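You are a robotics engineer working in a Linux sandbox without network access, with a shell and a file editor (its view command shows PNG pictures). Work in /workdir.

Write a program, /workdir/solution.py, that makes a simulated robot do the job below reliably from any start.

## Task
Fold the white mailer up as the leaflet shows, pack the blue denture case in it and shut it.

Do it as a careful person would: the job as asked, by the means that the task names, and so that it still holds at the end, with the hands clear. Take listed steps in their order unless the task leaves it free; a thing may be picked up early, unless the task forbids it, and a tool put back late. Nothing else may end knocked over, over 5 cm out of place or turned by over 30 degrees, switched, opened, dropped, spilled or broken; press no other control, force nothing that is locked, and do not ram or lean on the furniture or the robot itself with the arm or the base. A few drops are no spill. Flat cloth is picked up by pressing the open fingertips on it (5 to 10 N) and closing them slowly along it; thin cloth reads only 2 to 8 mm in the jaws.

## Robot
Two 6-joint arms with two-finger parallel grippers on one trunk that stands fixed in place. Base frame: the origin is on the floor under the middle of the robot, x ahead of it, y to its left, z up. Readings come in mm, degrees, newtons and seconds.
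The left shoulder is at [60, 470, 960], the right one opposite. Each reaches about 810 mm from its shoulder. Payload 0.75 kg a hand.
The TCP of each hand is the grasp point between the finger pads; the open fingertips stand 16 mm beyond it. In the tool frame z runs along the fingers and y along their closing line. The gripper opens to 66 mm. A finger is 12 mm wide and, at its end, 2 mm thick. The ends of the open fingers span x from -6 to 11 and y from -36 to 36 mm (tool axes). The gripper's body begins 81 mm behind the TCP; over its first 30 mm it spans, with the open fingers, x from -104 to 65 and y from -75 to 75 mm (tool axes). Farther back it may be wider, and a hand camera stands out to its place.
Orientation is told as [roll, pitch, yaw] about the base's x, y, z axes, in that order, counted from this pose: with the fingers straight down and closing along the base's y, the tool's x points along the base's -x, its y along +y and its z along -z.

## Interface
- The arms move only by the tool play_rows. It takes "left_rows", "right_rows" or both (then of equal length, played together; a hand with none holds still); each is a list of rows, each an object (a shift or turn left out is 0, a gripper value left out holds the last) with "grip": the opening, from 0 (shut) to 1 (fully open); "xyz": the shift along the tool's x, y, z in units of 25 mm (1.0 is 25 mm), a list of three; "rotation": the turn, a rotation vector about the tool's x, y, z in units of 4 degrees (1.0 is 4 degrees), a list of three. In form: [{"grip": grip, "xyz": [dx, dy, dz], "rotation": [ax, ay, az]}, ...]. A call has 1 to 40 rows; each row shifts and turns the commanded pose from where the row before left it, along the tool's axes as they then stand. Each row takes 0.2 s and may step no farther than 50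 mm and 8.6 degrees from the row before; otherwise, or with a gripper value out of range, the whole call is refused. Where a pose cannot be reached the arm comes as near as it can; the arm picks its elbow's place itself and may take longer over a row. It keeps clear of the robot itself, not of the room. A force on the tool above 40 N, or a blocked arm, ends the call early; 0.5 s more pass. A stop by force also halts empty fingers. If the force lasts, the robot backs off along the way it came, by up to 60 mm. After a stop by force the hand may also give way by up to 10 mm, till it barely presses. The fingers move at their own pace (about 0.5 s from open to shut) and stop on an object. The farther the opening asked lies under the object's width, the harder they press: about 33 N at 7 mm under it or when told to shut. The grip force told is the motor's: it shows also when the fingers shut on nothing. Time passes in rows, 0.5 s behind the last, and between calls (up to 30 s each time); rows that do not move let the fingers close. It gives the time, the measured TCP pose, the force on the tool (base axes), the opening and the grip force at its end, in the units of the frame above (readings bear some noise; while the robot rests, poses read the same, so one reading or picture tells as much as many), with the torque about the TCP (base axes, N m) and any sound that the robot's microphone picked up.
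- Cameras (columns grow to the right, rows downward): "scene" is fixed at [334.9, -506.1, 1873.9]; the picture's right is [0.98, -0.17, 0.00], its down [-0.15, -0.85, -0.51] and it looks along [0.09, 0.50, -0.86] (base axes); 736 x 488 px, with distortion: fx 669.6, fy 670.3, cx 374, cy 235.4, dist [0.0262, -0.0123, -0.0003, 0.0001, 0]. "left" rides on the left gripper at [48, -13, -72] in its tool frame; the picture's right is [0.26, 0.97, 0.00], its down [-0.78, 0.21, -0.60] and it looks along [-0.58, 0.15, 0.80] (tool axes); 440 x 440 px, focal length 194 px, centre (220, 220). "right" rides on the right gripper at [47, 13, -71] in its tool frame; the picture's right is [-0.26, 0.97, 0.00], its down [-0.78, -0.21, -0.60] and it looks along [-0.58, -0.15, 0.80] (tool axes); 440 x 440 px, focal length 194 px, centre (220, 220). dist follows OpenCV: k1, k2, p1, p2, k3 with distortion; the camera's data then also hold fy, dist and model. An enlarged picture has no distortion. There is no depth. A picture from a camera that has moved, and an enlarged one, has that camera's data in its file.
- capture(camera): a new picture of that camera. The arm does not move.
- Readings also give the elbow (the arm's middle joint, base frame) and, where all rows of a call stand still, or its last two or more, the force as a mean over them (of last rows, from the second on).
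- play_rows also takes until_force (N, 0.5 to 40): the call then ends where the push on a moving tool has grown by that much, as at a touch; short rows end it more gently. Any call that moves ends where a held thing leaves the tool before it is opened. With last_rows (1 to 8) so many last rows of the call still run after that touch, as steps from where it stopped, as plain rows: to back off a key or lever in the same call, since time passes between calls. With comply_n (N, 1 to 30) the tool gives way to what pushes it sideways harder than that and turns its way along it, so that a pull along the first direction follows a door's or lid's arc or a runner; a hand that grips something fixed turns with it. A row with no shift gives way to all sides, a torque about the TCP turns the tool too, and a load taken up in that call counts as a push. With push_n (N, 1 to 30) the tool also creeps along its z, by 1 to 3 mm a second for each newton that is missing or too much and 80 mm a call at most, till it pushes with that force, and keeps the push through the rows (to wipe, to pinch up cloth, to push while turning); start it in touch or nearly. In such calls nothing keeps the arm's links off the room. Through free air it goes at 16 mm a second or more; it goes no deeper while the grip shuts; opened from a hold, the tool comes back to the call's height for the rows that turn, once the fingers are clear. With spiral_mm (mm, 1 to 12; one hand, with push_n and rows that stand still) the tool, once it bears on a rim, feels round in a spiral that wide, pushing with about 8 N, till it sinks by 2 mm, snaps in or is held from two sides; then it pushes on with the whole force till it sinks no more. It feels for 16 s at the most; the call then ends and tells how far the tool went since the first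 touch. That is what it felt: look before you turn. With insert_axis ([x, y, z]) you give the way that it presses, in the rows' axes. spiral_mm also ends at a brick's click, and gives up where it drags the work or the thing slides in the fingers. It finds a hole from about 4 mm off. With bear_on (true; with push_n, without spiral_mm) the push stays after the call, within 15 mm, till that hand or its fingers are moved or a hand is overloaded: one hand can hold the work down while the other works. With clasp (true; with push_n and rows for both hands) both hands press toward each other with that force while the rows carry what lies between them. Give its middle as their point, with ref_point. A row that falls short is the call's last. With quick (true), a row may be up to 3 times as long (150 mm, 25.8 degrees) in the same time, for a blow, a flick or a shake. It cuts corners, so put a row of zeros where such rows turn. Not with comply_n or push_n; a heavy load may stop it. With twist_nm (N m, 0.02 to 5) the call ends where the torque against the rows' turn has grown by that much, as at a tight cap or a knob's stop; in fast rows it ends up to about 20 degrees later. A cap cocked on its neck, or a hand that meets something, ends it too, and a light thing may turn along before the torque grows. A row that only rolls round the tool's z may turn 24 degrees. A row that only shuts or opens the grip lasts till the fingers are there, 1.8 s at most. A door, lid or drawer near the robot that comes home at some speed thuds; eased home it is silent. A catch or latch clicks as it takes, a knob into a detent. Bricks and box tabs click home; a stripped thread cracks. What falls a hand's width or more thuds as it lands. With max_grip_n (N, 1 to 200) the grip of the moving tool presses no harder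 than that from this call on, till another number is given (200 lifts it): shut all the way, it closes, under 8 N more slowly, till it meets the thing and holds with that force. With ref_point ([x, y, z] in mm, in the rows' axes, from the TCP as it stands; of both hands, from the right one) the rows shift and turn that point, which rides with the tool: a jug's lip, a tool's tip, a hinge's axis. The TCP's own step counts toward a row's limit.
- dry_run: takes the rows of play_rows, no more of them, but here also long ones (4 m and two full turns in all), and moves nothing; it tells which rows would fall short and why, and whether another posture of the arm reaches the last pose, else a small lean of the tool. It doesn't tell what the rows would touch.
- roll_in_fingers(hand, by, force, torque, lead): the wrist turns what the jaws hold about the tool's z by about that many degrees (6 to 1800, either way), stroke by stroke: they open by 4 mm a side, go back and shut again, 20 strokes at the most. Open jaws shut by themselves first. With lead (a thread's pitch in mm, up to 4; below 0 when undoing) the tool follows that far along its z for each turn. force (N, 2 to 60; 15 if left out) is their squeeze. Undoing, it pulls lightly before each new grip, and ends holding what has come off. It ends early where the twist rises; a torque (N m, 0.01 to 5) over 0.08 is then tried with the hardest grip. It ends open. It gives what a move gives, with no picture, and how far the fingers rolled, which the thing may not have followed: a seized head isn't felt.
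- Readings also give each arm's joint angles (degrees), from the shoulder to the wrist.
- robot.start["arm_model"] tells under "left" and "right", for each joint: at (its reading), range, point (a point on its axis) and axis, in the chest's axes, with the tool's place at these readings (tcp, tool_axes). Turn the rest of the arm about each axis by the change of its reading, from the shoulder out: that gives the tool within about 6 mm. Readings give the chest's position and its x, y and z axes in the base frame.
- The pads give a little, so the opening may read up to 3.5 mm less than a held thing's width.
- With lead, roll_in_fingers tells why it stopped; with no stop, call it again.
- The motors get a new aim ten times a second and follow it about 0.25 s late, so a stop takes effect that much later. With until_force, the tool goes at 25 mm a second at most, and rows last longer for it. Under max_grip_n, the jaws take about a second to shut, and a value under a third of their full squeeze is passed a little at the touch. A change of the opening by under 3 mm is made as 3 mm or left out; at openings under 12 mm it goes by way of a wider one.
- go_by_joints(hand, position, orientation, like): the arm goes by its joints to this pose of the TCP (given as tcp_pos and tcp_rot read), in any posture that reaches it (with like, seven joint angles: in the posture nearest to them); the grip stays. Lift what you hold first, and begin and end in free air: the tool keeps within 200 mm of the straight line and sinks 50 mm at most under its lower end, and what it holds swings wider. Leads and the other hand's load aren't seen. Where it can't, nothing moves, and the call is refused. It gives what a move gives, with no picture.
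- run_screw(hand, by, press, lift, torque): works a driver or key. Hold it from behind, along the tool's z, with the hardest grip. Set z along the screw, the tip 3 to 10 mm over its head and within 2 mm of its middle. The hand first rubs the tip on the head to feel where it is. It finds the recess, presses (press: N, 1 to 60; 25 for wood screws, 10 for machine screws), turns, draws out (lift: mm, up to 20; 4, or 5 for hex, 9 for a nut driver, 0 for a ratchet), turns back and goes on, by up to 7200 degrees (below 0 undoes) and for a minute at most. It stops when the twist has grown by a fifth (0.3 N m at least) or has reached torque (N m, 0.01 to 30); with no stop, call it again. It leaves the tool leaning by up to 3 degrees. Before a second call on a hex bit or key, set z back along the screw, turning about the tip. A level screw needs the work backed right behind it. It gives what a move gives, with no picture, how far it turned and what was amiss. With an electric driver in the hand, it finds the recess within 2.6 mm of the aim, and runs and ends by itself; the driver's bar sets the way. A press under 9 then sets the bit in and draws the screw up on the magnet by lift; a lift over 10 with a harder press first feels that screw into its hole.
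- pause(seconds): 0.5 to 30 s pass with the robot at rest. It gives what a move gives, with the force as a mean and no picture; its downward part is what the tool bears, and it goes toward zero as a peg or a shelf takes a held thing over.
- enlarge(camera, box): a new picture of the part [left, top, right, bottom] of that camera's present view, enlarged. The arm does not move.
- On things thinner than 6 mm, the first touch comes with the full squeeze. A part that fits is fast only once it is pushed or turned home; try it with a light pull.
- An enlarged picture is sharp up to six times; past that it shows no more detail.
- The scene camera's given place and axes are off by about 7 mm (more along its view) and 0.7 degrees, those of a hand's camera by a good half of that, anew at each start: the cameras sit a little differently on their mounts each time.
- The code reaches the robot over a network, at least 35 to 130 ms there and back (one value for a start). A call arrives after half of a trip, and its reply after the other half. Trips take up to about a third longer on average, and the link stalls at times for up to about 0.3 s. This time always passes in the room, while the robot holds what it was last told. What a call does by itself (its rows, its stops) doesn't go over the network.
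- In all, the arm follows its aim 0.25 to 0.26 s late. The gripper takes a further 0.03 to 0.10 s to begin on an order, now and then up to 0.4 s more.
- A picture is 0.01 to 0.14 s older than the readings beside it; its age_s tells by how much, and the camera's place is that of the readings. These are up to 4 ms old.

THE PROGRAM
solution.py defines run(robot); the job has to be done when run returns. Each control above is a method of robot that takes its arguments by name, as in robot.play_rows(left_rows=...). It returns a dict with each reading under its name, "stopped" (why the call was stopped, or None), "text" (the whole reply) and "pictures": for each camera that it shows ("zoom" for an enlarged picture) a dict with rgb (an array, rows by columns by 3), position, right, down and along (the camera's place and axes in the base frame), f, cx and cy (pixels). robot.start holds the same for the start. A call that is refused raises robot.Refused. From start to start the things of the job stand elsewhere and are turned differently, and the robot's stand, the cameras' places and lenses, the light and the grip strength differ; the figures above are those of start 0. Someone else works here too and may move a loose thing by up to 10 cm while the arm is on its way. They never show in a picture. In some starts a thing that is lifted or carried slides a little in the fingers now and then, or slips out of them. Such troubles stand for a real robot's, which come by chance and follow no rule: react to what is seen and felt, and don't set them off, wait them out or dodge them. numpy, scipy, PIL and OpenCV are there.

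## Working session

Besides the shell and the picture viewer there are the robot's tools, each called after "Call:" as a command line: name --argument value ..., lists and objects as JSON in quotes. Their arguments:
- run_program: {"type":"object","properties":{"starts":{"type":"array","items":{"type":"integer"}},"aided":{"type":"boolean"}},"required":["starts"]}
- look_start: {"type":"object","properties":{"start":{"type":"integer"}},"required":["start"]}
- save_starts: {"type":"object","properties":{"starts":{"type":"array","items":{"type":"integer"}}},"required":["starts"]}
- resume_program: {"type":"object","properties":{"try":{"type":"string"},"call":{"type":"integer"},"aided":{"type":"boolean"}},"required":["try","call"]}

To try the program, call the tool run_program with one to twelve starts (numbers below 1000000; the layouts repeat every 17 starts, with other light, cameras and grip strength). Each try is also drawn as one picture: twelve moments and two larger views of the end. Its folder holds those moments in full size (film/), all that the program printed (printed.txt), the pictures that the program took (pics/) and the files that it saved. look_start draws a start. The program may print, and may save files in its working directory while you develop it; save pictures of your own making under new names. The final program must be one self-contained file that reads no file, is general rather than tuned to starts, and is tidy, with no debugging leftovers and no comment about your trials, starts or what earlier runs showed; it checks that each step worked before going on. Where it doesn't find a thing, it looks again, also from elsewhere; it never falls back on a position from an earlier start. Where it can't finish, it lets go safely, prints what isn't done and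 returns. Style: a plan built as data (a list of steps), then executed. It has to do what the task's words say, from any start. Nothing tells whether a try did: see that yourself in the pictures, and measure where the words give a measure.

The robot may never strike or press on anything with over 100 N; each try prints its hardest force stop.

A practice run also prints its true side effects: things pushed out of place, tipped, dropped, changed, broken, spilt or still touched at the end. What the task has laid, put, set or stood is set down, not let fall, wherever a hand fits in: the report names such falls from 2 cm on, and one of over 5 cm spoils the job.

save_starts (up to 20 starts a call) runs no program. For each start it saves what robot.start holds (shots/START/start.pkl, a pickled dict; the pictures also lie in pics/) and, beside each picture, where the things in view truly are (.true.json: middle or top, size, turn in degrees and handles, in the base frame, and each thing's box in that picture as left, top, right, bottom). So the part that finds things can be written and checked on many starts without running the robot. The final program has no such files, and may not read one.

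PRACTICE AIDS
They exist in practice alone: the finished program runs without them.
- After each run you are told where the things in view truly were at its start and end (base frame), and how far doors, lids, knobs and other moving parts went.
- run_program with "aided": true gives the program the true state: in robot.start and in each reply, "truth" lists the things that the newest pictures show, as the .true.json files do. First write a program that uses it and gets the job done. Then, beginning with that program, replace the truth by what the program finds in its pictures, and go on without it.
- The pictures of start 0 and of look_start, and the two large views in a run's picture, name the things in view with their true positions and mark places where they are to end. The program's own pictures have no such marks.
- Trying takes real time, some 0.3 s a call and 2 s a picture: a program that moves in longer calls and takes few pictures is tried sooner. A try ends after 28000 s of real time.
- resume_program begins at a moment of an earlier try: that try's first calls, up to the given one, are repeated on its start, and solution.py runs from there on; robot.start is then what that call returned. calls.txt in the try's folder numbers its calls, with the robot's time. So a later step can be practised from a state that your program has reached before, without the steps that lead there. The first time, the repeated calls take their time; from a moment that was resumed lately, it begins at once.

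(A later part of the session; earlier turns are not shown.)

View /workdir/pics/t.png

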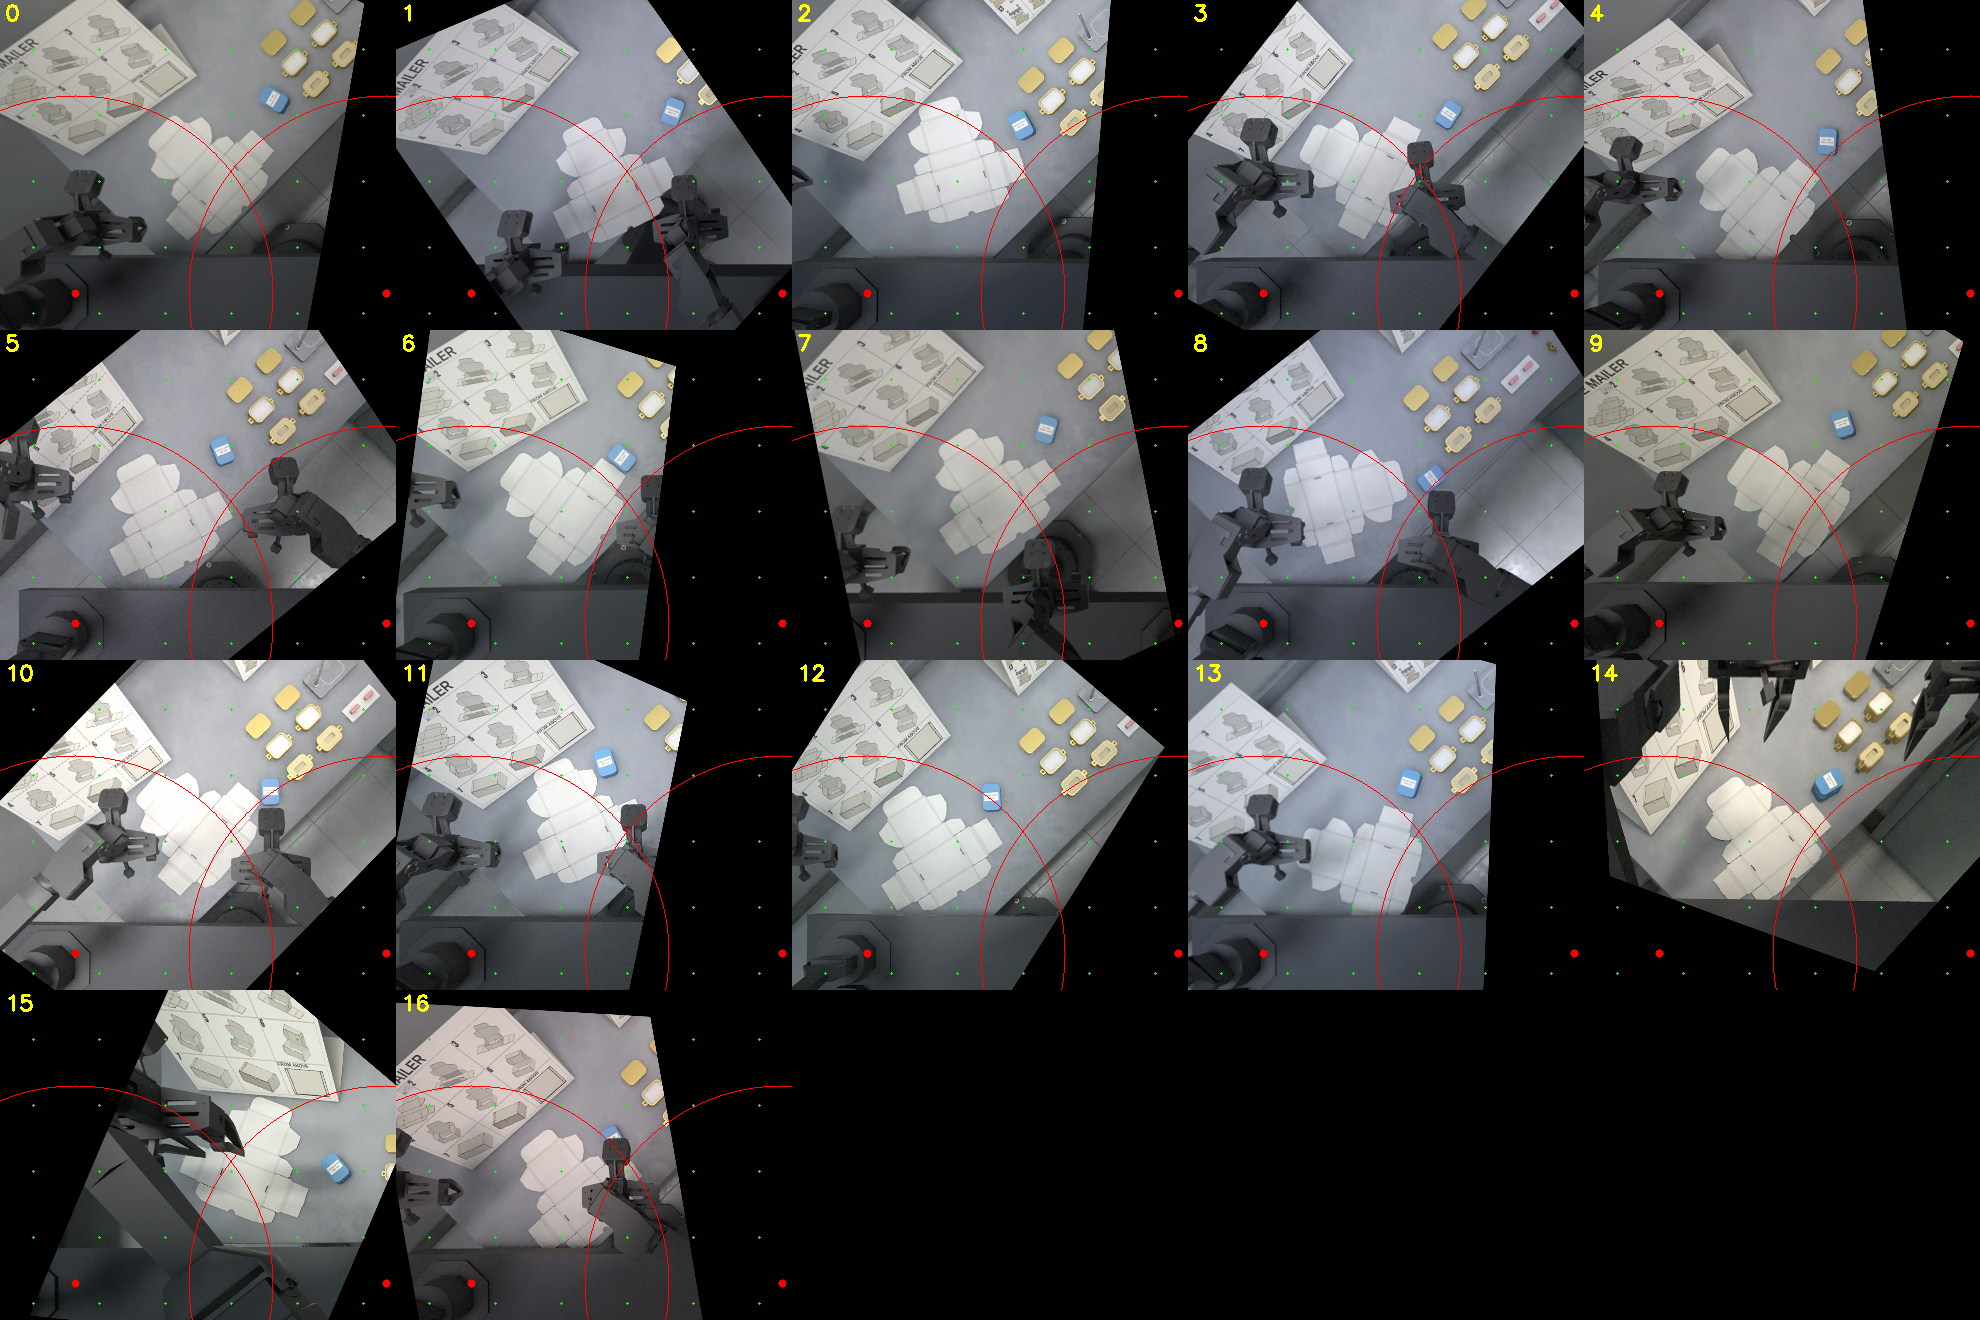

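```bash
cd /workdir && ls && wc -l src/*.py dev/*.py && cat mk.sh && cat src/a_geom.py
```

```text
dev
dump.py
geo.py
mk.sh
pics
rect.py
runs
shots
solution.py
src
start0
  164 src/a_geom.py
   93 src/b_model.py
  158 src/c_arm.py
   26 dev/cal1.py
   27 dev/cal2.py
   27 dev/cal3.py
   19 dev/cal4.py
   27 dev/e1.py
   32 dev/e10.py
   25 dev/e2.py
   15 dev/e3.py
   27 dev/e4.py
   37 dev/e5.py
   22 dev/e6.py
   22 dev/e7.py
   28 dev/e8.py
   27 dev/e9.py
   13 dev/k1.py
  108 dev/lib0.py
   54 dev/log.py
   33 dev/maps.py
   15 dev/mont.py
   19 dev/sil.py
   59 dev/v1.py
 1077 total
#!/bin/bash
# mk.sh experiment -> solution.py
cat src/[a-y]*.py dev/log.py dev/$1.py > solution.py
python3 -m py_compile solution.py && rm -rf __pycache__
from dataclasses import dataclass, field

import cv2
import numpy as np
from scipy.spatial.transform import Rotation

HANDS = ("left", "right")
UP = np.array([0.0, 0.0, 1.0])


# ---------------------------------------------------------------- frames

def unit(v):
    v = np.asarray(v, float)
    return v / np.linalg.norm(v)


def wrap(degrees):
    return (np.asarray(degrees) + 180.0) % 360.0 - 180.0


def cross(a, b):
    return np.array([a[1] * b[2] - a[2] * b[1], a[2] * b[0] - a[0] * b[2], a[0] * b[1] - a[1] * b[0]])


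def turn(axis, degrees):
    """Rotation matrix about a unit axis."""
    x, y, z = axis
    k = np.array([[0, -z, y], [z, 0, -x], [-y, x, 0]], float)
    a = np.radians(degrees)
    return np.eye(3) + np.sin(a) * k + (1 - np.cos(a)) * k @ k


def turn_y(degrees):
    c, s = np.cos(np.radians(degrees)), np.sin(np.radians(degrees))
    return np.array([[c, 0, s], [0, 1, 0], [-s, 0, c]])


def turn_z(degrees):
    c, s = np.cos(np.radians(degrees)), np.sin(np.radians(degrees))
    return np.array([[c, -s, 0], [s, c, 0], [0, 0, 1]])


def pose(rotation=np.eye(3), position=(0, 0, 0)):
    t = np.eye(4)
    t[:3, :3], t[:3, 3] = rotation, position
    return t


def inverse(t):
    return pose(t[:3, :3].T, -t[:3, :3].T @ t[:3, 3])


def place(t, points):
    return np.asarray(points, float) @ t[:3, :3].T + t[:3, 3]


def rotation_vector(matrix):
    return np.degrees(cv2.Rodrigues(np.ascontiguousarray(matrix))[0].ravel())


def from_rotation_vector(degrees):
    return cv2.Rodrigues(np.radians(np.asarray(degrees, float)))[0]


def aim(along, closing):
    """Tool axes with the fingers along one direction and closing as nearly as can be along another."""
    z = unit(along)
    y = unit(np.asarray(closing, float) - z * (z @ closing))
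    return np.stack([cross(y, z), y, z], 1)


def slant(heading, lean):
    """Direction that leans from straight down toward a heading."""
    h, a = np.radians([heading, lean])
    return np.array([np.cos(h) * np.sin(a), np.sin(h) * np.sin(a), -np.cos(a)])


def blend(a, b, share):
    step = rotation_vector(a[:3, :3].T @ b[:3, :3])
    return pose(a[:3, :3] @ from_rotation_vector(step * share), a[:3, 3] + (b[:3, 3] - a[:3, 3]) * share)


def gap(a, b):
    """Distance and angle between two poses."""
    return np.linalg.norm(a[:3, 3] - b[:3, 3]), np.linalg.norm(rotation_vector(a[:3, :3].T @ b[:3, :3]))


TOOL_DOWN = np.diag([-1.0, 1.0, -1.0])


def read_pose(reply, hand):
    angles = Rotation.from_euler("xyz", reply[hand + "_tcp_rot"], degrees=True)
    return pose(angles.as_matrix() @ TOOL_DOWN, reply[hand + "_tcp_pos"])


def told_angles(t):
    return Rotation.from_matrix(t[:3, :3] @ TOOL_DOWN).as_euler("xyz", degrees=True)


# ---------------------------------------------------------------- the arms' kinematics

SHOULDER = {"left": np.array([60.0, 470.0, 960.0]), "right": np.array([60.0, -470.0, 960.0])}
UPPER_ARM = np.array([59.5, 0.0, 300.0])
FOREARM = 300.0
WRIST_TO_TCP = 200.0
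JOINT_LOW = np.array([-175.0, -104.0, 2.0, -175.0, -105.0, -175.0])
JOINT_HIGH = np.array([175.0, 70.0, 178.0, 175.0, 126.0, 175.0])


def chain(hand, q):
    """Tool pose, and a point and an axis for each joint."""
    base = turn_z(q[0])
    shoulder = SHOULDER[hand]
    elbow = shoulder + base @ turn_y(q[1]) @ UPPER_ARM
    fore = base @ turn_y(q[1] + q[2])
    wrist = elbow + FOREARM * fore[:, 2]
    rolled = fore @ turn_z(q[3])
    tool = rolled @ turn_y(q[4]) @ turn_z(q[5])
    points = np.array([shoulder, shoulder, elbow, wrist, wrist, wrist])
    axes = np.array([UP, base[:, 1], base[:, 1], fore[:, 2], rolled[:, 1], tool[:, 2]])
    return pose(tool, wrist + WRIST_TO_TCP * tool[:, 2]), points, axes


def forward(hand, q):
    return chain(hand, q)[0]


def postures(hand, t):
    """The two wrist postures that give a tool pose; none where the arm is too short."""
    w = t[:3, 3] - WRIST_TO_TCP * t[:3, 2] - SHOULDER[hand]
    out, upper = np.hypot(w[0], w[1]), np.linalg.norm(UPPER_ARM)
    bend = (w @ w - upper ** 2 - FOREARM ** 2) / (2 * upper * FOREARM)
    if abs(bend) >= 1:
        return []
    bend, offset = np.arccos(bend), np.arctan2(UPPER_ARM[0], UPPER_ARM[2])
    lift = np.arctan2(out, w[2]) - np.arctan2(FOREARM * np.sin(bend), upper + FOREARM * np.cos(bend))
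    arm = np.degrees([np.arctan2(w[1], w[0]), lift - offset, bend + offset])
    m = (turn_z(arm[0]) @ turn_y(arm[1] + arm[2])).T @ t[:3, :3]
    a, b, c = np.degrees([np.arctan2(m[1, 2], m[0, 2]), np.arccos(np.clip(m[2, 2], -1, 1)),
                          np.arctan2(m[2, 1], -m[2, 0])])
    return [np.r_[arm, a, b, c], np.r_[arm, wrap(a + 180), -b, wrap(c + 180)]]


def nearest_posture(hand, t, near):
    options = [near + wrap(q - near) for q in postures(hand, t)]
    return min(options, key=lambda q: np.abs(q - near).sum()) if options else None


def joint_torques(hand, q, point, force):
    _, points, axes = chain(hand, q)
    return (axes * np.cross((point - points) / 1000.0, force)).sum(1)


def gravity_torques(hand, q):
    tool, points, axes = chain(hand, q)
    shoulder, elbow, wrist = points[0], points[2], points[3]
    masses = ((0.8, shoulder + 0.68 * (elbow - shoulder), 2), (0.74, elbow + 0.62 * (wrist - elbow), 3),
              (0.85, wrist + 80 * tool[:3, 2], 5))
    total = np.zeros(6)
    for mass, centre, joints in masses:
        lever = (centre - points[:joints]) / 1000.0
        total[:joints] += 9.81 * mass * (axes[:joints, 1] * lever[:, 0] - axes[:joints, 0] * lever[:, 1])
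    return total
```

```bash
cd /workdir && cat src/b_model.py src/c_arm.py
```

```text
# ---------------------------------------------------------------- the mailer
# Mailer frame: origin on the bench under the middle of the floor panel, x toward the right wall,
# y toward the lid, z up. Outlines run anticlockwise on the flat blank.

CARD = 2.9
FLOOR_X, FLOOR_Y, WALL = 78.2, 51.5, 53.0
EAR_X, WING_X, LID_Y, TUCK_Y = 75.0, 67.0, 104.5, 204.0
TOP_X, INNER_X, INNER_END = 131.3, 138.2, 190.6


def mirrored(points, sx=1, sy=1):
    points = np.array(points, float) * (sx, sy)
    return points if sx * sy > 0 else points[::-1]


def both_halves(right_half):
    return np.vstack([mirrored(right_half), mirrored(right_half, -1)])


def mailer_panels():
    """name: (parent, point on the crease, direction away from the crease, outline)."""
    notch = [(10.6 * np.sin(a), -105.2 + 10.6 * np.cos(a)) for a in np.radians([15, 45, 70, 90])]
    corner = [(43 + 20.7 * np.cos(a), 231 + 20.7 * np.sin(a)) for a in np.radians([0, 22, 45, 68, 90])]
    ear = [(EAR_X, 55.3), (119.2, 55.3), (123.5, 59.6), (123.5, 87.8), (97.6, 102.0), (EAR_X, 103.5)]
    wing = [(WING_X, 107.7), (76, 108.7), (84.3, 112.7), (94.3, 122), (104.2, 134.5), (112.5, 149),
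            (112.5, 182.2), (WING_X, 198.7)]
    panels = {
        "floor": (None, (0, 0), (1, 0), both_halves([(FLOOR_X, -FLOOR_Y), (FLOOR_X, FLOOR_Y)])),
        "front": ("floor", (0, -FLOOR_Y), (0, -1), both_halves(notch + [(76.2, -105.2), (76.2, -FLOOR_Y)])),
        "back": ("floor", (0, FLOOR_Y), (0, 1), both_halves([(76.2, FLOOR_Y), (76.2, LID_Y)])),
        "lid": ("back", (0, LID_Y), (0, 1), both_halves([(68.8, LID_Y), (68.8, 205.0)])),
        "tuck": ("lid", (0, TUCK_Y), (0, 1), both_halves([(63.7, TUCK_Y)] + corner)),
    }
    for side, s in (("left", -1), ("right", 1)):
        outer = [(FLOOR_X, -53.2), (132.9, -53.2), (132.9, 53.2), (FLOOR_X, 53.2)]
        top = [(TOP_X, -49.7), (INNER_X, -49.4), (INNER_X, 49.4), (TOP_X, 49.7)]
        inner = [(INNER_X, -49.4), (INNER_END, -46.4), (INNER_END, 46.4), (INNER_X, 49.4)]
        panels[side + " outer"] = ("floor", (s * FLOOR_X, 0), (s, 0), mirrored(outer, s))
        panels[side + " top"] = (side + " outer", (s * TOP_X, 0), (s, 0), mirrored(top, s))
        panels[side + " inner"] = (side + " top", (s * INNER_X, 0), (s, 0), mirrored(inner, s))
        panels[side + " front ear"] = ("front", (s * EAR_X, 0), (s, 0), mirrored(ear, s, -1))
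        panels[side + " back ear"] = ("back", (s * EAR_X, 0), (s, 0), mirrored(ear, s))
        panels[side + " wing"] = ("lid", (s * WING_X, 0), (s, 0), mirrored(wing, s))
    return panels


PANELS = mailer_panels()
CREASES = tuple(name for name in PANELS if name != "floor")
SLOTS = [mirrored([(70.1, -11), (70.1, 11), (74.7, 11), (74.7, -11)], s) for s in (-1, 1)]


def panel_frames(angles):
    """For each panel the map from flat-blank coordinates into the mailer frame."""
    frames = {}
    for name, (parent, point, away, _) in PANELS.items():
        if parent is None:
            frames[name] = np.eye(4)
            continue
        r = turn((away[1], -away[0], 0), angles.get(name, 0.0))
        pivot = np.array([point[0], point[1], CARD / 2])
        frames[name] = frames[parent] @ pose(r, pivot - r @ pivot)
    return frames


def inside_outline(outline, points):
    a, b = outline[:, None], np.roll(outline, -1, 0)[:, None]
    x, y = points[None, :, 0], points[None, :, 1]
    spans = (a[..., 1] > y) != (b[..., 1] > y)
    at = a[..., 0] + (y - a[..., 1]) * (b[..., 0] - a[..., 0]) / (b[..., 1] - a[..., 1] + 1e-9)
    return (spans & (x < at)).sum(0) % 2 == 1


def on_blank(points):
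    return np.any([inside_outline(p[3], points) for p in PANELS.values()], 0)


def outline_samples(spacing=5.0):
    """Points along every panel's outline: panel index, point, outward normal, and whether the edge is a cut one."""
    rows = []
    loops = [(i, p[3]) for i, p in enumerate(PANELS.values())] + [(0, slot) for slot in SLOTS]
    for index, loop in loops:
        for a, b in zip(loop, np.roll(loop, -1, 0)):
            length = np.linalg.norm(b - a)
            count = max(1, int(length / spacing))
            normal = np.array([b[1] - a[1], a[0] - b[0]]) / length
            rows += [(index, *(a + (b - a) * (k + 0.5) / count), *normal) for k in range(count)]
    rows = np.array(rows)
    panel, points, normals = rows[:, 0].astype(int), rows[:, 1:3], rows[:, 3:5]
    beyond = points + 0.8 * normals
    in_slot = np.any([inside_outline(slot, beyond) for slot in SLOTS], 0)
    return panel, points, normals, ~on_blank(beyond) | in_slot


# ---------------------------------------------------------------- moving the arms

SAG = np.array([0.0, 0.15, 0.15, 1.0, 0.6, 0.0])  # degrees per N m of the arm's own weight
STIFFNESS = np.radians([43.0, 265.0, 227.0, 10.0, 37.0, 10.0])  # N m per degree
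STICTION = np.array([0.21, 0.15, 0.3, 0.13, 0.1, 0.28])  # degrees
STICTION_PER_LOAD = np.array([0.0, 0.068, 0.0, 0.0, 0.0, 0.0])
ROW_MM, ROW_DEGREES, MOST_ROWS = 48.0, 8.3, 40
NO_PUSH = np.zeros(3)
TIP = np.array([0.0, 0.0, 16.0])


class Failure(Exception):
    """A step could not be done."""


@dataclass
class Way:
    """A pose on a hand's way, the force that its fingertip is to exert there and the pace of getting there."""
    tool: np.ndarray
    push: np.ndarray = field(default_factory=lambda: NO_PUSH)
    pace: float = 25.0
    opening: float = None


class Arm:
    """One arm: its readings, its commanded pose, and how its soft joints lag behind their command."""

    def __init__(self, hand, reply):
        self.hand = hand
        self.side = -1 if hand == "left" else 1
        self.offsets = np.zeros(6)
        self.read(reply)
        self.goal = self.joints
        self.command = forward(hand, self.reading)
        self.trim = np.zeros(6)
        self.sense = np.zeros(6)
        self.push = NO_PUSH
        self.point = TIP
        self.opening = 66.0

    def read(self, reply):
        a, s = reply[self.hand + "_joint angles"], self.side
        coarse = np.array([s * a[0], a[1], a[3], s * a[4], a[5], s * a[6]])
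        fine = nearest_posture(self.hand, read_pose(reply, self.hand), coarse)
        self.reading = (coarse + fine) / 2 if fine is not None and np.abs(fine - coarse).max() < 0.2 else coarse
        self.width = reply[self.hand + "_grip_width"]
        self.force = np.array(reply[self.hand + "_contact_force"])

    @property
    def joints(self):
        return self.reading + self.offsets

    @property
    def tool(self):
        return forward(self.hand, self.joints)

    @property
    def aimed(self):
        return forward(self.hand, self.goal)

    def told_joints(self, q):
        s = self.side
        return [float(v) for v in (s * q[0], q[1], 0.0, q[2], s * q[3], q[4], s * q[5])]

    def order(self, q, push=NO_PUSH):
        """The joint command under which the arm rests at q and exerts this force."""
        weight = gravity_torques(self.hand, q)
        lag = SAG * weight + self.trim - self.sense * (STICTION + STICTION_PER_LOAD * np.abs(weight))
        load = joint_torques(self.hand, q, place(forward(self.hand, q), self.point), push) / STIFFNESS
        return np.clip(q - self.offsets - lag + load, JOINT_LOW + 0.3, JOINT_HIGH - 0.3)

    def trace(self, ways):
        """Joint postures, pushes and openings along a way, one for each row."""
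        out, q, tool, push = [], self.goal, self.aimed, self.push
        for way in ways:
            far, turned = gap(tool, way.tool)
            count = int(max(1, np.ceil(far / way.pace - 0.01), np.ceil(turned / 6.0)))
            for k in range(1, count + 1):
                q = nearest_posture(self.hand, blend(tool, way.tool, k / count), q)
                if q is None or (q < JOINT_LOW).any() or (q > JOINT_HIGH).any():
                    raise Failure(f"the {self.hand} arm cannot follow its way")
                out.append((q, push + (way.push - push) * k / count, way.opening))
            tool, push = way.tool, way.push
        return out

    def rows(self, trace):
        """Rows that take the arm along a trace; the arm's state is moved on to its end."""
        rows = []
        for q, push, opening in trace:
            self.sense = np.where(np.abs(q - self.goal) > 0.04, np.sign(q - self.goal), self.sense)
            self.goal, self.push = q, push
            start, end = self.command, forward(self.hand, self.order(q, push))
            far, turned = gap(start, end)
            count = int(max(1, np.ceil(far / ROW_MM), np.ceil(turned / ROW_DEGREES)))
            for k in range(1, count + 1):
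                target = blend(start, end, k / count)
                step = inverse(self.command) @ target
                rows.append({"xyz": [float(v) for v in step[:3, 3] / 25.0],
                             "rotation": [float(v) for v in rotation_vector(step[:3, :3]) / 4.0]})
                self.command = target
            if opening is not None:
                self.opening = opening
                rows[-count]["grip"] = float(np.clip(opening / 66.0, 0.0, 1.0))
        return rows


class Rig:
    """Both arms."""

    def __init__(self, robot):
        self.robot = robot
        self.arms = {hand: Arm(hand, robot.start) for hand in HANDS}

    def take(self, reply):
        for arm in self.arms.values():
            arm.read(reply)
        return reply

    def play(self, traces, **options):
        rows = {hand: self.arms[hand].rows(trace) for hand, trace in traces.items()}
        length = max(len(r) for r in rows.values())
        for first in range(0, length, MOST_ROWS):
            part = {hand + "_rows": (r + [{"xyz": [0, 0, 0]}] * (length - len(r)))[first:first + MOST_ROWS]
                    for hand, r in rows.items()}
            reply = self.take(self.robot.play_rows(**part, **options))
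            if reply["stopped"] or "out of reach" in reply["text"]:
                for hand in traces:
                    arm = self.arms[hand]
                    arm.command, arm.goal, arm.push = forward(hand, arm.reading), arm.joints, NO_PUSH
                raise Failure("an arm was stopped on its way")

    def move(self, hand, *ways, **options):
        self.play({hand: self.arms[hand].trace(ways)}, **options)

    def settle(self, hand, within=0.8, tries=3):
        """In free air, trim the command until the fingertip is where it is meant to be."""
        arm = self.arms[hand]
        for _ in range(tries):
            if np.linalg.norm(place(arm.tool, arm.point) - place(arm.aimed, arm.point)) < within:
                break
            miss = arm.goal - arm.joints
            off = np.abs(miss) > 0.06
            arm.trim = arm.trim - miss * off
            arm.sense = np.where(off, np.sign(miss), arm.sense)
            self.play({hand: [(arm.goal, arm.push, None)]})

    def jump(self, hand, q):
        """Go by joints, through free air."""
        arm = self.arms[hand]
        arm.trim, arm.sense = np.zeros(6), np.sign(q - arm.joints)
        order = arm.order(q)
        target = forward(hand, order)
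        self.take(self.robot.go_by_joints(hand=hand, position=[float(v) for v in target[:3, 3]],
                                          orientation=[float(v) for v in told_angles(target)],
                                          like=arm.told_joints(order)))
        arm.command, arm.goal, arm.push = target, q, NO_PUSH
```

```bash
cd /workdir && cat dev/log.py dev/e9.py dev/e10.py
```

```text
import pickle
np.set_printoptions(precision=1,suppress=True,linewidth=220)
class Logged:
    def __init__(s,r):
        s._r=r; s.start=r.start; s.Refused=r.Refused; s.log=[]; s.n=0; s.last=r.start; s.truth={}; s._t(r.start)
    def _t(s,r):
        for t in r.get('truth',[]): s.truth[t['name'].replace('white mailer ','')]=t
    def __getattr__(s,name):
        f=getattr(s._r,name)
        def call(**kw):
            r=f(**kw); s.n+=1; s._t(r)
            if 'left_tcp_pos' in r: s.last=r
            s.log.append(dict(n=s.n,name=name,kw=kw,reply={k:v for k,v in r.items() if k!='pictures'},cams={c:{k:v for k,v in p.items() if k!='rgb'} for c,p in r.get('pictures',{}).items()}))
            extra=[l for l in r['text'].split('\n') if l and not l.startswith(('time_s','left_','right_','chest','left joints','right joints','stops so far'))]
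            if extra and name not in('capture','enlarge') and 'as much as was asked' not in extra[0]: print('   >>',s.n,extra)
            return r
        return call
    def note(s,**kw): s.log[-1].setdefault('note',{}).update(kw)
    def save(s): pickle.dump(s.log,open('log.pkl','wb'))
def short(n): return ''.join(w[0] for w in n.split()) if ' ' in n else n
def tr(L):
    T=L.truth; m=T.get('white mailer')
    return (f"{m['centre']} y{m['yaw']} t{m['tilt']} " if m else '')+' '.join(f"{short(k)}={t['now']:.0f}" for k,t in sorted(T.items()) if 'now' in t and abs(t['now'])>0.6)
def true_frame(L):
    T=L.truth; m=T['white mailer']; return pose(turn_z(m['yaw']),(m['centre'][0],m['centre'][1],740.))
def shot(robot,P,w=110):
    cam=robot.start['pictures']['scene'] if 'scene' in robot.start.get('pictures',{}) else robot.capture(camera='scene')['pictures']['scene']
    d=P-cam['position']; x=cam['cx']+cam['f']*(d@cam['right'])/(d@cam['along']); y=cam['cy']+cam['f']*(d@cam['down'])/(d@cam['along'])
    return robot.enlarge(camera='scene',box=[max(0,int(x-w)),max(0,int(y-w*.66)),min(736,int(x+w)),min(488,int(y+w*.66))])
def run(robot):
    L=Logged(robot)
    try: main(L)
    finally: L.save()
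def tool_at(B,P,R,point=TIP): 
    R=B[:3,:3]@R; return pose(R,place(B,P)-R@point)
def best(h,T):
    qs=[q for q in postures(h,T) if (q>JOINT_LOW+5).all() and (q<JOINT_HIGH-5).all()]
    return min(qs,key=lambda q:max(abs(q[3]),0.9*abs(q[5])))
def rep(L,rig,h,B,tag=''):
    a=rig.arms[h]; iB=inverse(B); p=place(iB@a.tool,a.point)
    print(tag,h[0],L.last['time_s'],'p',p,'err',p-place(iB@a.aimed,a.point),'F',iB[:3,:3]@a.force,tr(L))
CAL={10:dict(left=[0.96,-0.18,0.09,-1.67,0.51,-2.57],right=[-0.02,-0.29,0.5,1.21,-1.82,-0.92],shift=(-0.79,2.5,0),yaw=0.26)}
def setup(L,s=10):
    rig=Rig(L)
    for h in HANDS: rig.arms[h].offsets=np.array(CAL[s][h]); rig.arms[h].goal=rig.arms[h].joints
    return rig,lambda: true_frame(L)@pose(turn_z(CAL[s]['yaw']),CAL[s]['shift'])
def rebase(L,rig,up=50):
    rows={}
    for h in HANDS:
        a=rig.arms[h]; d=a.tool[:3,:3].T@[0,0,up/2/25]; rows[h+'_rows']=[{'xyz':[float(v) for v in d]}]*2
    rig.take(L.play_rows(**rows))
    for h in HANDS: rig.jump(h,rig.arms[h].joints); rig.arms[h].opening=rig.arms[h].width
PARK={'left':np.array([10,-20,110,0,80,0.]),'right':np.array([-10,-20,110,0,80,0.])}
def main(L):
    rig,box=setup(L); B=box(); R_,L_=rig.arms['right'],rig.arms['left']
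    Rh=aim(slant(-20,8),(0,1,0))
    rig.jump('right',np.array([0,-10,110,0,70,0.]))
    rig.jump('left',best('left',tool_at(B,(0,40,90),Rh)))
    rig.move('left',Way(tool_at(B,(0,25,10),Rh),opening=40)); rig.settle('left')
    rig.move('left',Way(tool_at(B,(0,25,3),Rh),pace=5),Way(tool_at(B,(0,25,3),Rh),push=-4*UP))
    rig.move('left',Way(tool_at(B,(-25,-55,3),Rh),push=-4*UP+B[:3,:3]@[0,-2,0],pace=10)); rep(L,rig,'left',B,'dragged')
    B=box(); p=place(inverse(B)@L_.tool,TIP); R2=aim(slant(-20,15),(0,1,0))
    rig.move('left',Way(tool_at(B,(*p[:2],30),Rh)),Way(tool_at(B,(20,25,30),R2),opening=30),Way(tool_at(B,(20,25,10),R2))); rig.settle('left')
    rig.move('left',Way(tool_at(B,(20,25,5),R2),pace=6),Way(tool_at(B,(20,25,5),R2),push=-22*UP)); rep(L,rig,'left',B,'hold')
    R_.point=P=np.array([0,-33,16.]); B=box()
    lean=55; R=aim(slant(90,lean),(0,1,1)); x=25; s=16
    rig.jump('right',best('right',tool_at(B,(x,-140,80),R,P)))
    rig.move('right',Way(tool_at(B,(x,-125,-18),R,P))); rig.settle('right'); rep(L,rig,'right',B,'below')
    def at(a,f=0): 
        d=np.array([0,-np.cos(np.radians(a)),np.sin(np.radians(a))]); n=np.array([0,-d[2],d[1]]); k=s*(a<90-lean)
        return Way(tool_at(B,np.array([x,-51.5,1.45])+(53.7-s+k)*d+1.5*n,R,P-[0,0,k]),pace=10,push=-f*B[:3,:3]@n)
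    rig.move('right',at(-4)); rep(L,rig,'right',B,'under')
    cur=0
    for top in (30,60,90,110,130,150,170):
        rig.move('right',*[at(a,3) for a in np.arange(cur+10,top,10)],at(top,3)); rep(L,rig,'right',B,f'arc {top}')
        if top==110: shot(L,B[:3,3])
        cur=max(0,top*0.3)
        rig.move('right',*[at(a) for a in np.arange(top-10,cur,-10)],at(cur)); rep(L,rig,'right',B,f'  back {cur}')
    for t in (2,10): L.pause(seconds=t); print(tr(L))
    shot(L,B[:3,3])
def main(L):
    rig,box=setup(L); R_,L_=rig.arms['right'],rig.arms['left']
    rebase(L,rig); rig.jump('right',PARK['right']); rig.jump('left',PARK['left']); L.capture(camera='scene'); B=box()
    R2=aim(slant(-40,30),(0,1,0))
    rig.jump('left',best('left',tool_at(B,(0,130,90),R2)))
    rig.move('left',Way(tool_at(B,(0,130,15),R2),opening=30)); rig.settle('left')
    rig.move('left',Way(tool_at(B,(0,130,9),R2),pace=6),Way(tool_at(B,(0,130,9),R2),push=-18*UP)); rep(L,rig,'left',B,'hold')
    R=aim(slant(90,45),(0,1,1)); x=22
    rig.jump('right',best('right',tool_at(B,(x,-110,100),R)))
    def at(a,f=0,off=2): 
        d=np.array([0,-np.cos(np.radians(a)),np.sin(np.radians(a))]); n=np.array([0,-d[2],d[1]])
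        return Way(tool_at(B,np.array([x,-51.5,1.45])+42*d+off*n,R),pace=10,push=-f*B[:3,:3]@n,opening=0)
    rig.move('right',at(60)); rig.settle('right')
    cur=70
    for top,f,wait in ((138,4,3),(138,4,6),(138,4,12),(138,4,24),(138,4,48),(138,4,96)):
        rig.move('right',*[at(a,3) for a in np.arange(cur+10,top,10)],at(top,f)); rep(L,rig,'right',B,f'arc {top}')
        for k in range(-(-wait//24)): L.pause(seconds=min(24,wait))
        print('   held',wait,tr(L))
        if top==175: shot(L,B[:3,3]); L.capture(camera='left')
        cur=65
        rig.move('right',*[at(a) for a in np.arange(top-10,cur,-10)],at(cur)); rep(L,rig,'right',B,f'  back {cur}')
    for k in range(3): L.pause(seconds=30); print(tr(L))
    rebase(L,rig,80); rig.jump('right',PARK['right'])
    cam=L.capture(camera='scene')['pictures']['scene']
    for op in (66,0):
      for name,head,roll in (('a',-45,0),('b',-45,90),('c',-45,180),('d',-45,-90)):
        P=np.array([470,120,1000.]); v=unit(P-cam['position']); z=unit(slant(head,80)-v*(v@slant(head,80)))
        Rr=aim(z,v)@turn_z(roll); T=pose(Rr,P+60*z)
        try: q=best('left',T)
        except ValueError: print('no',roll); continue
        rig.jump('left',q); rig.move('left',Way(T,opening=op),Way(T),Way(T)); rig.settle('left')
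        shot(L,P-30*z,w=125); L.note(q=L_.joints,op=op,roll=roll)
```

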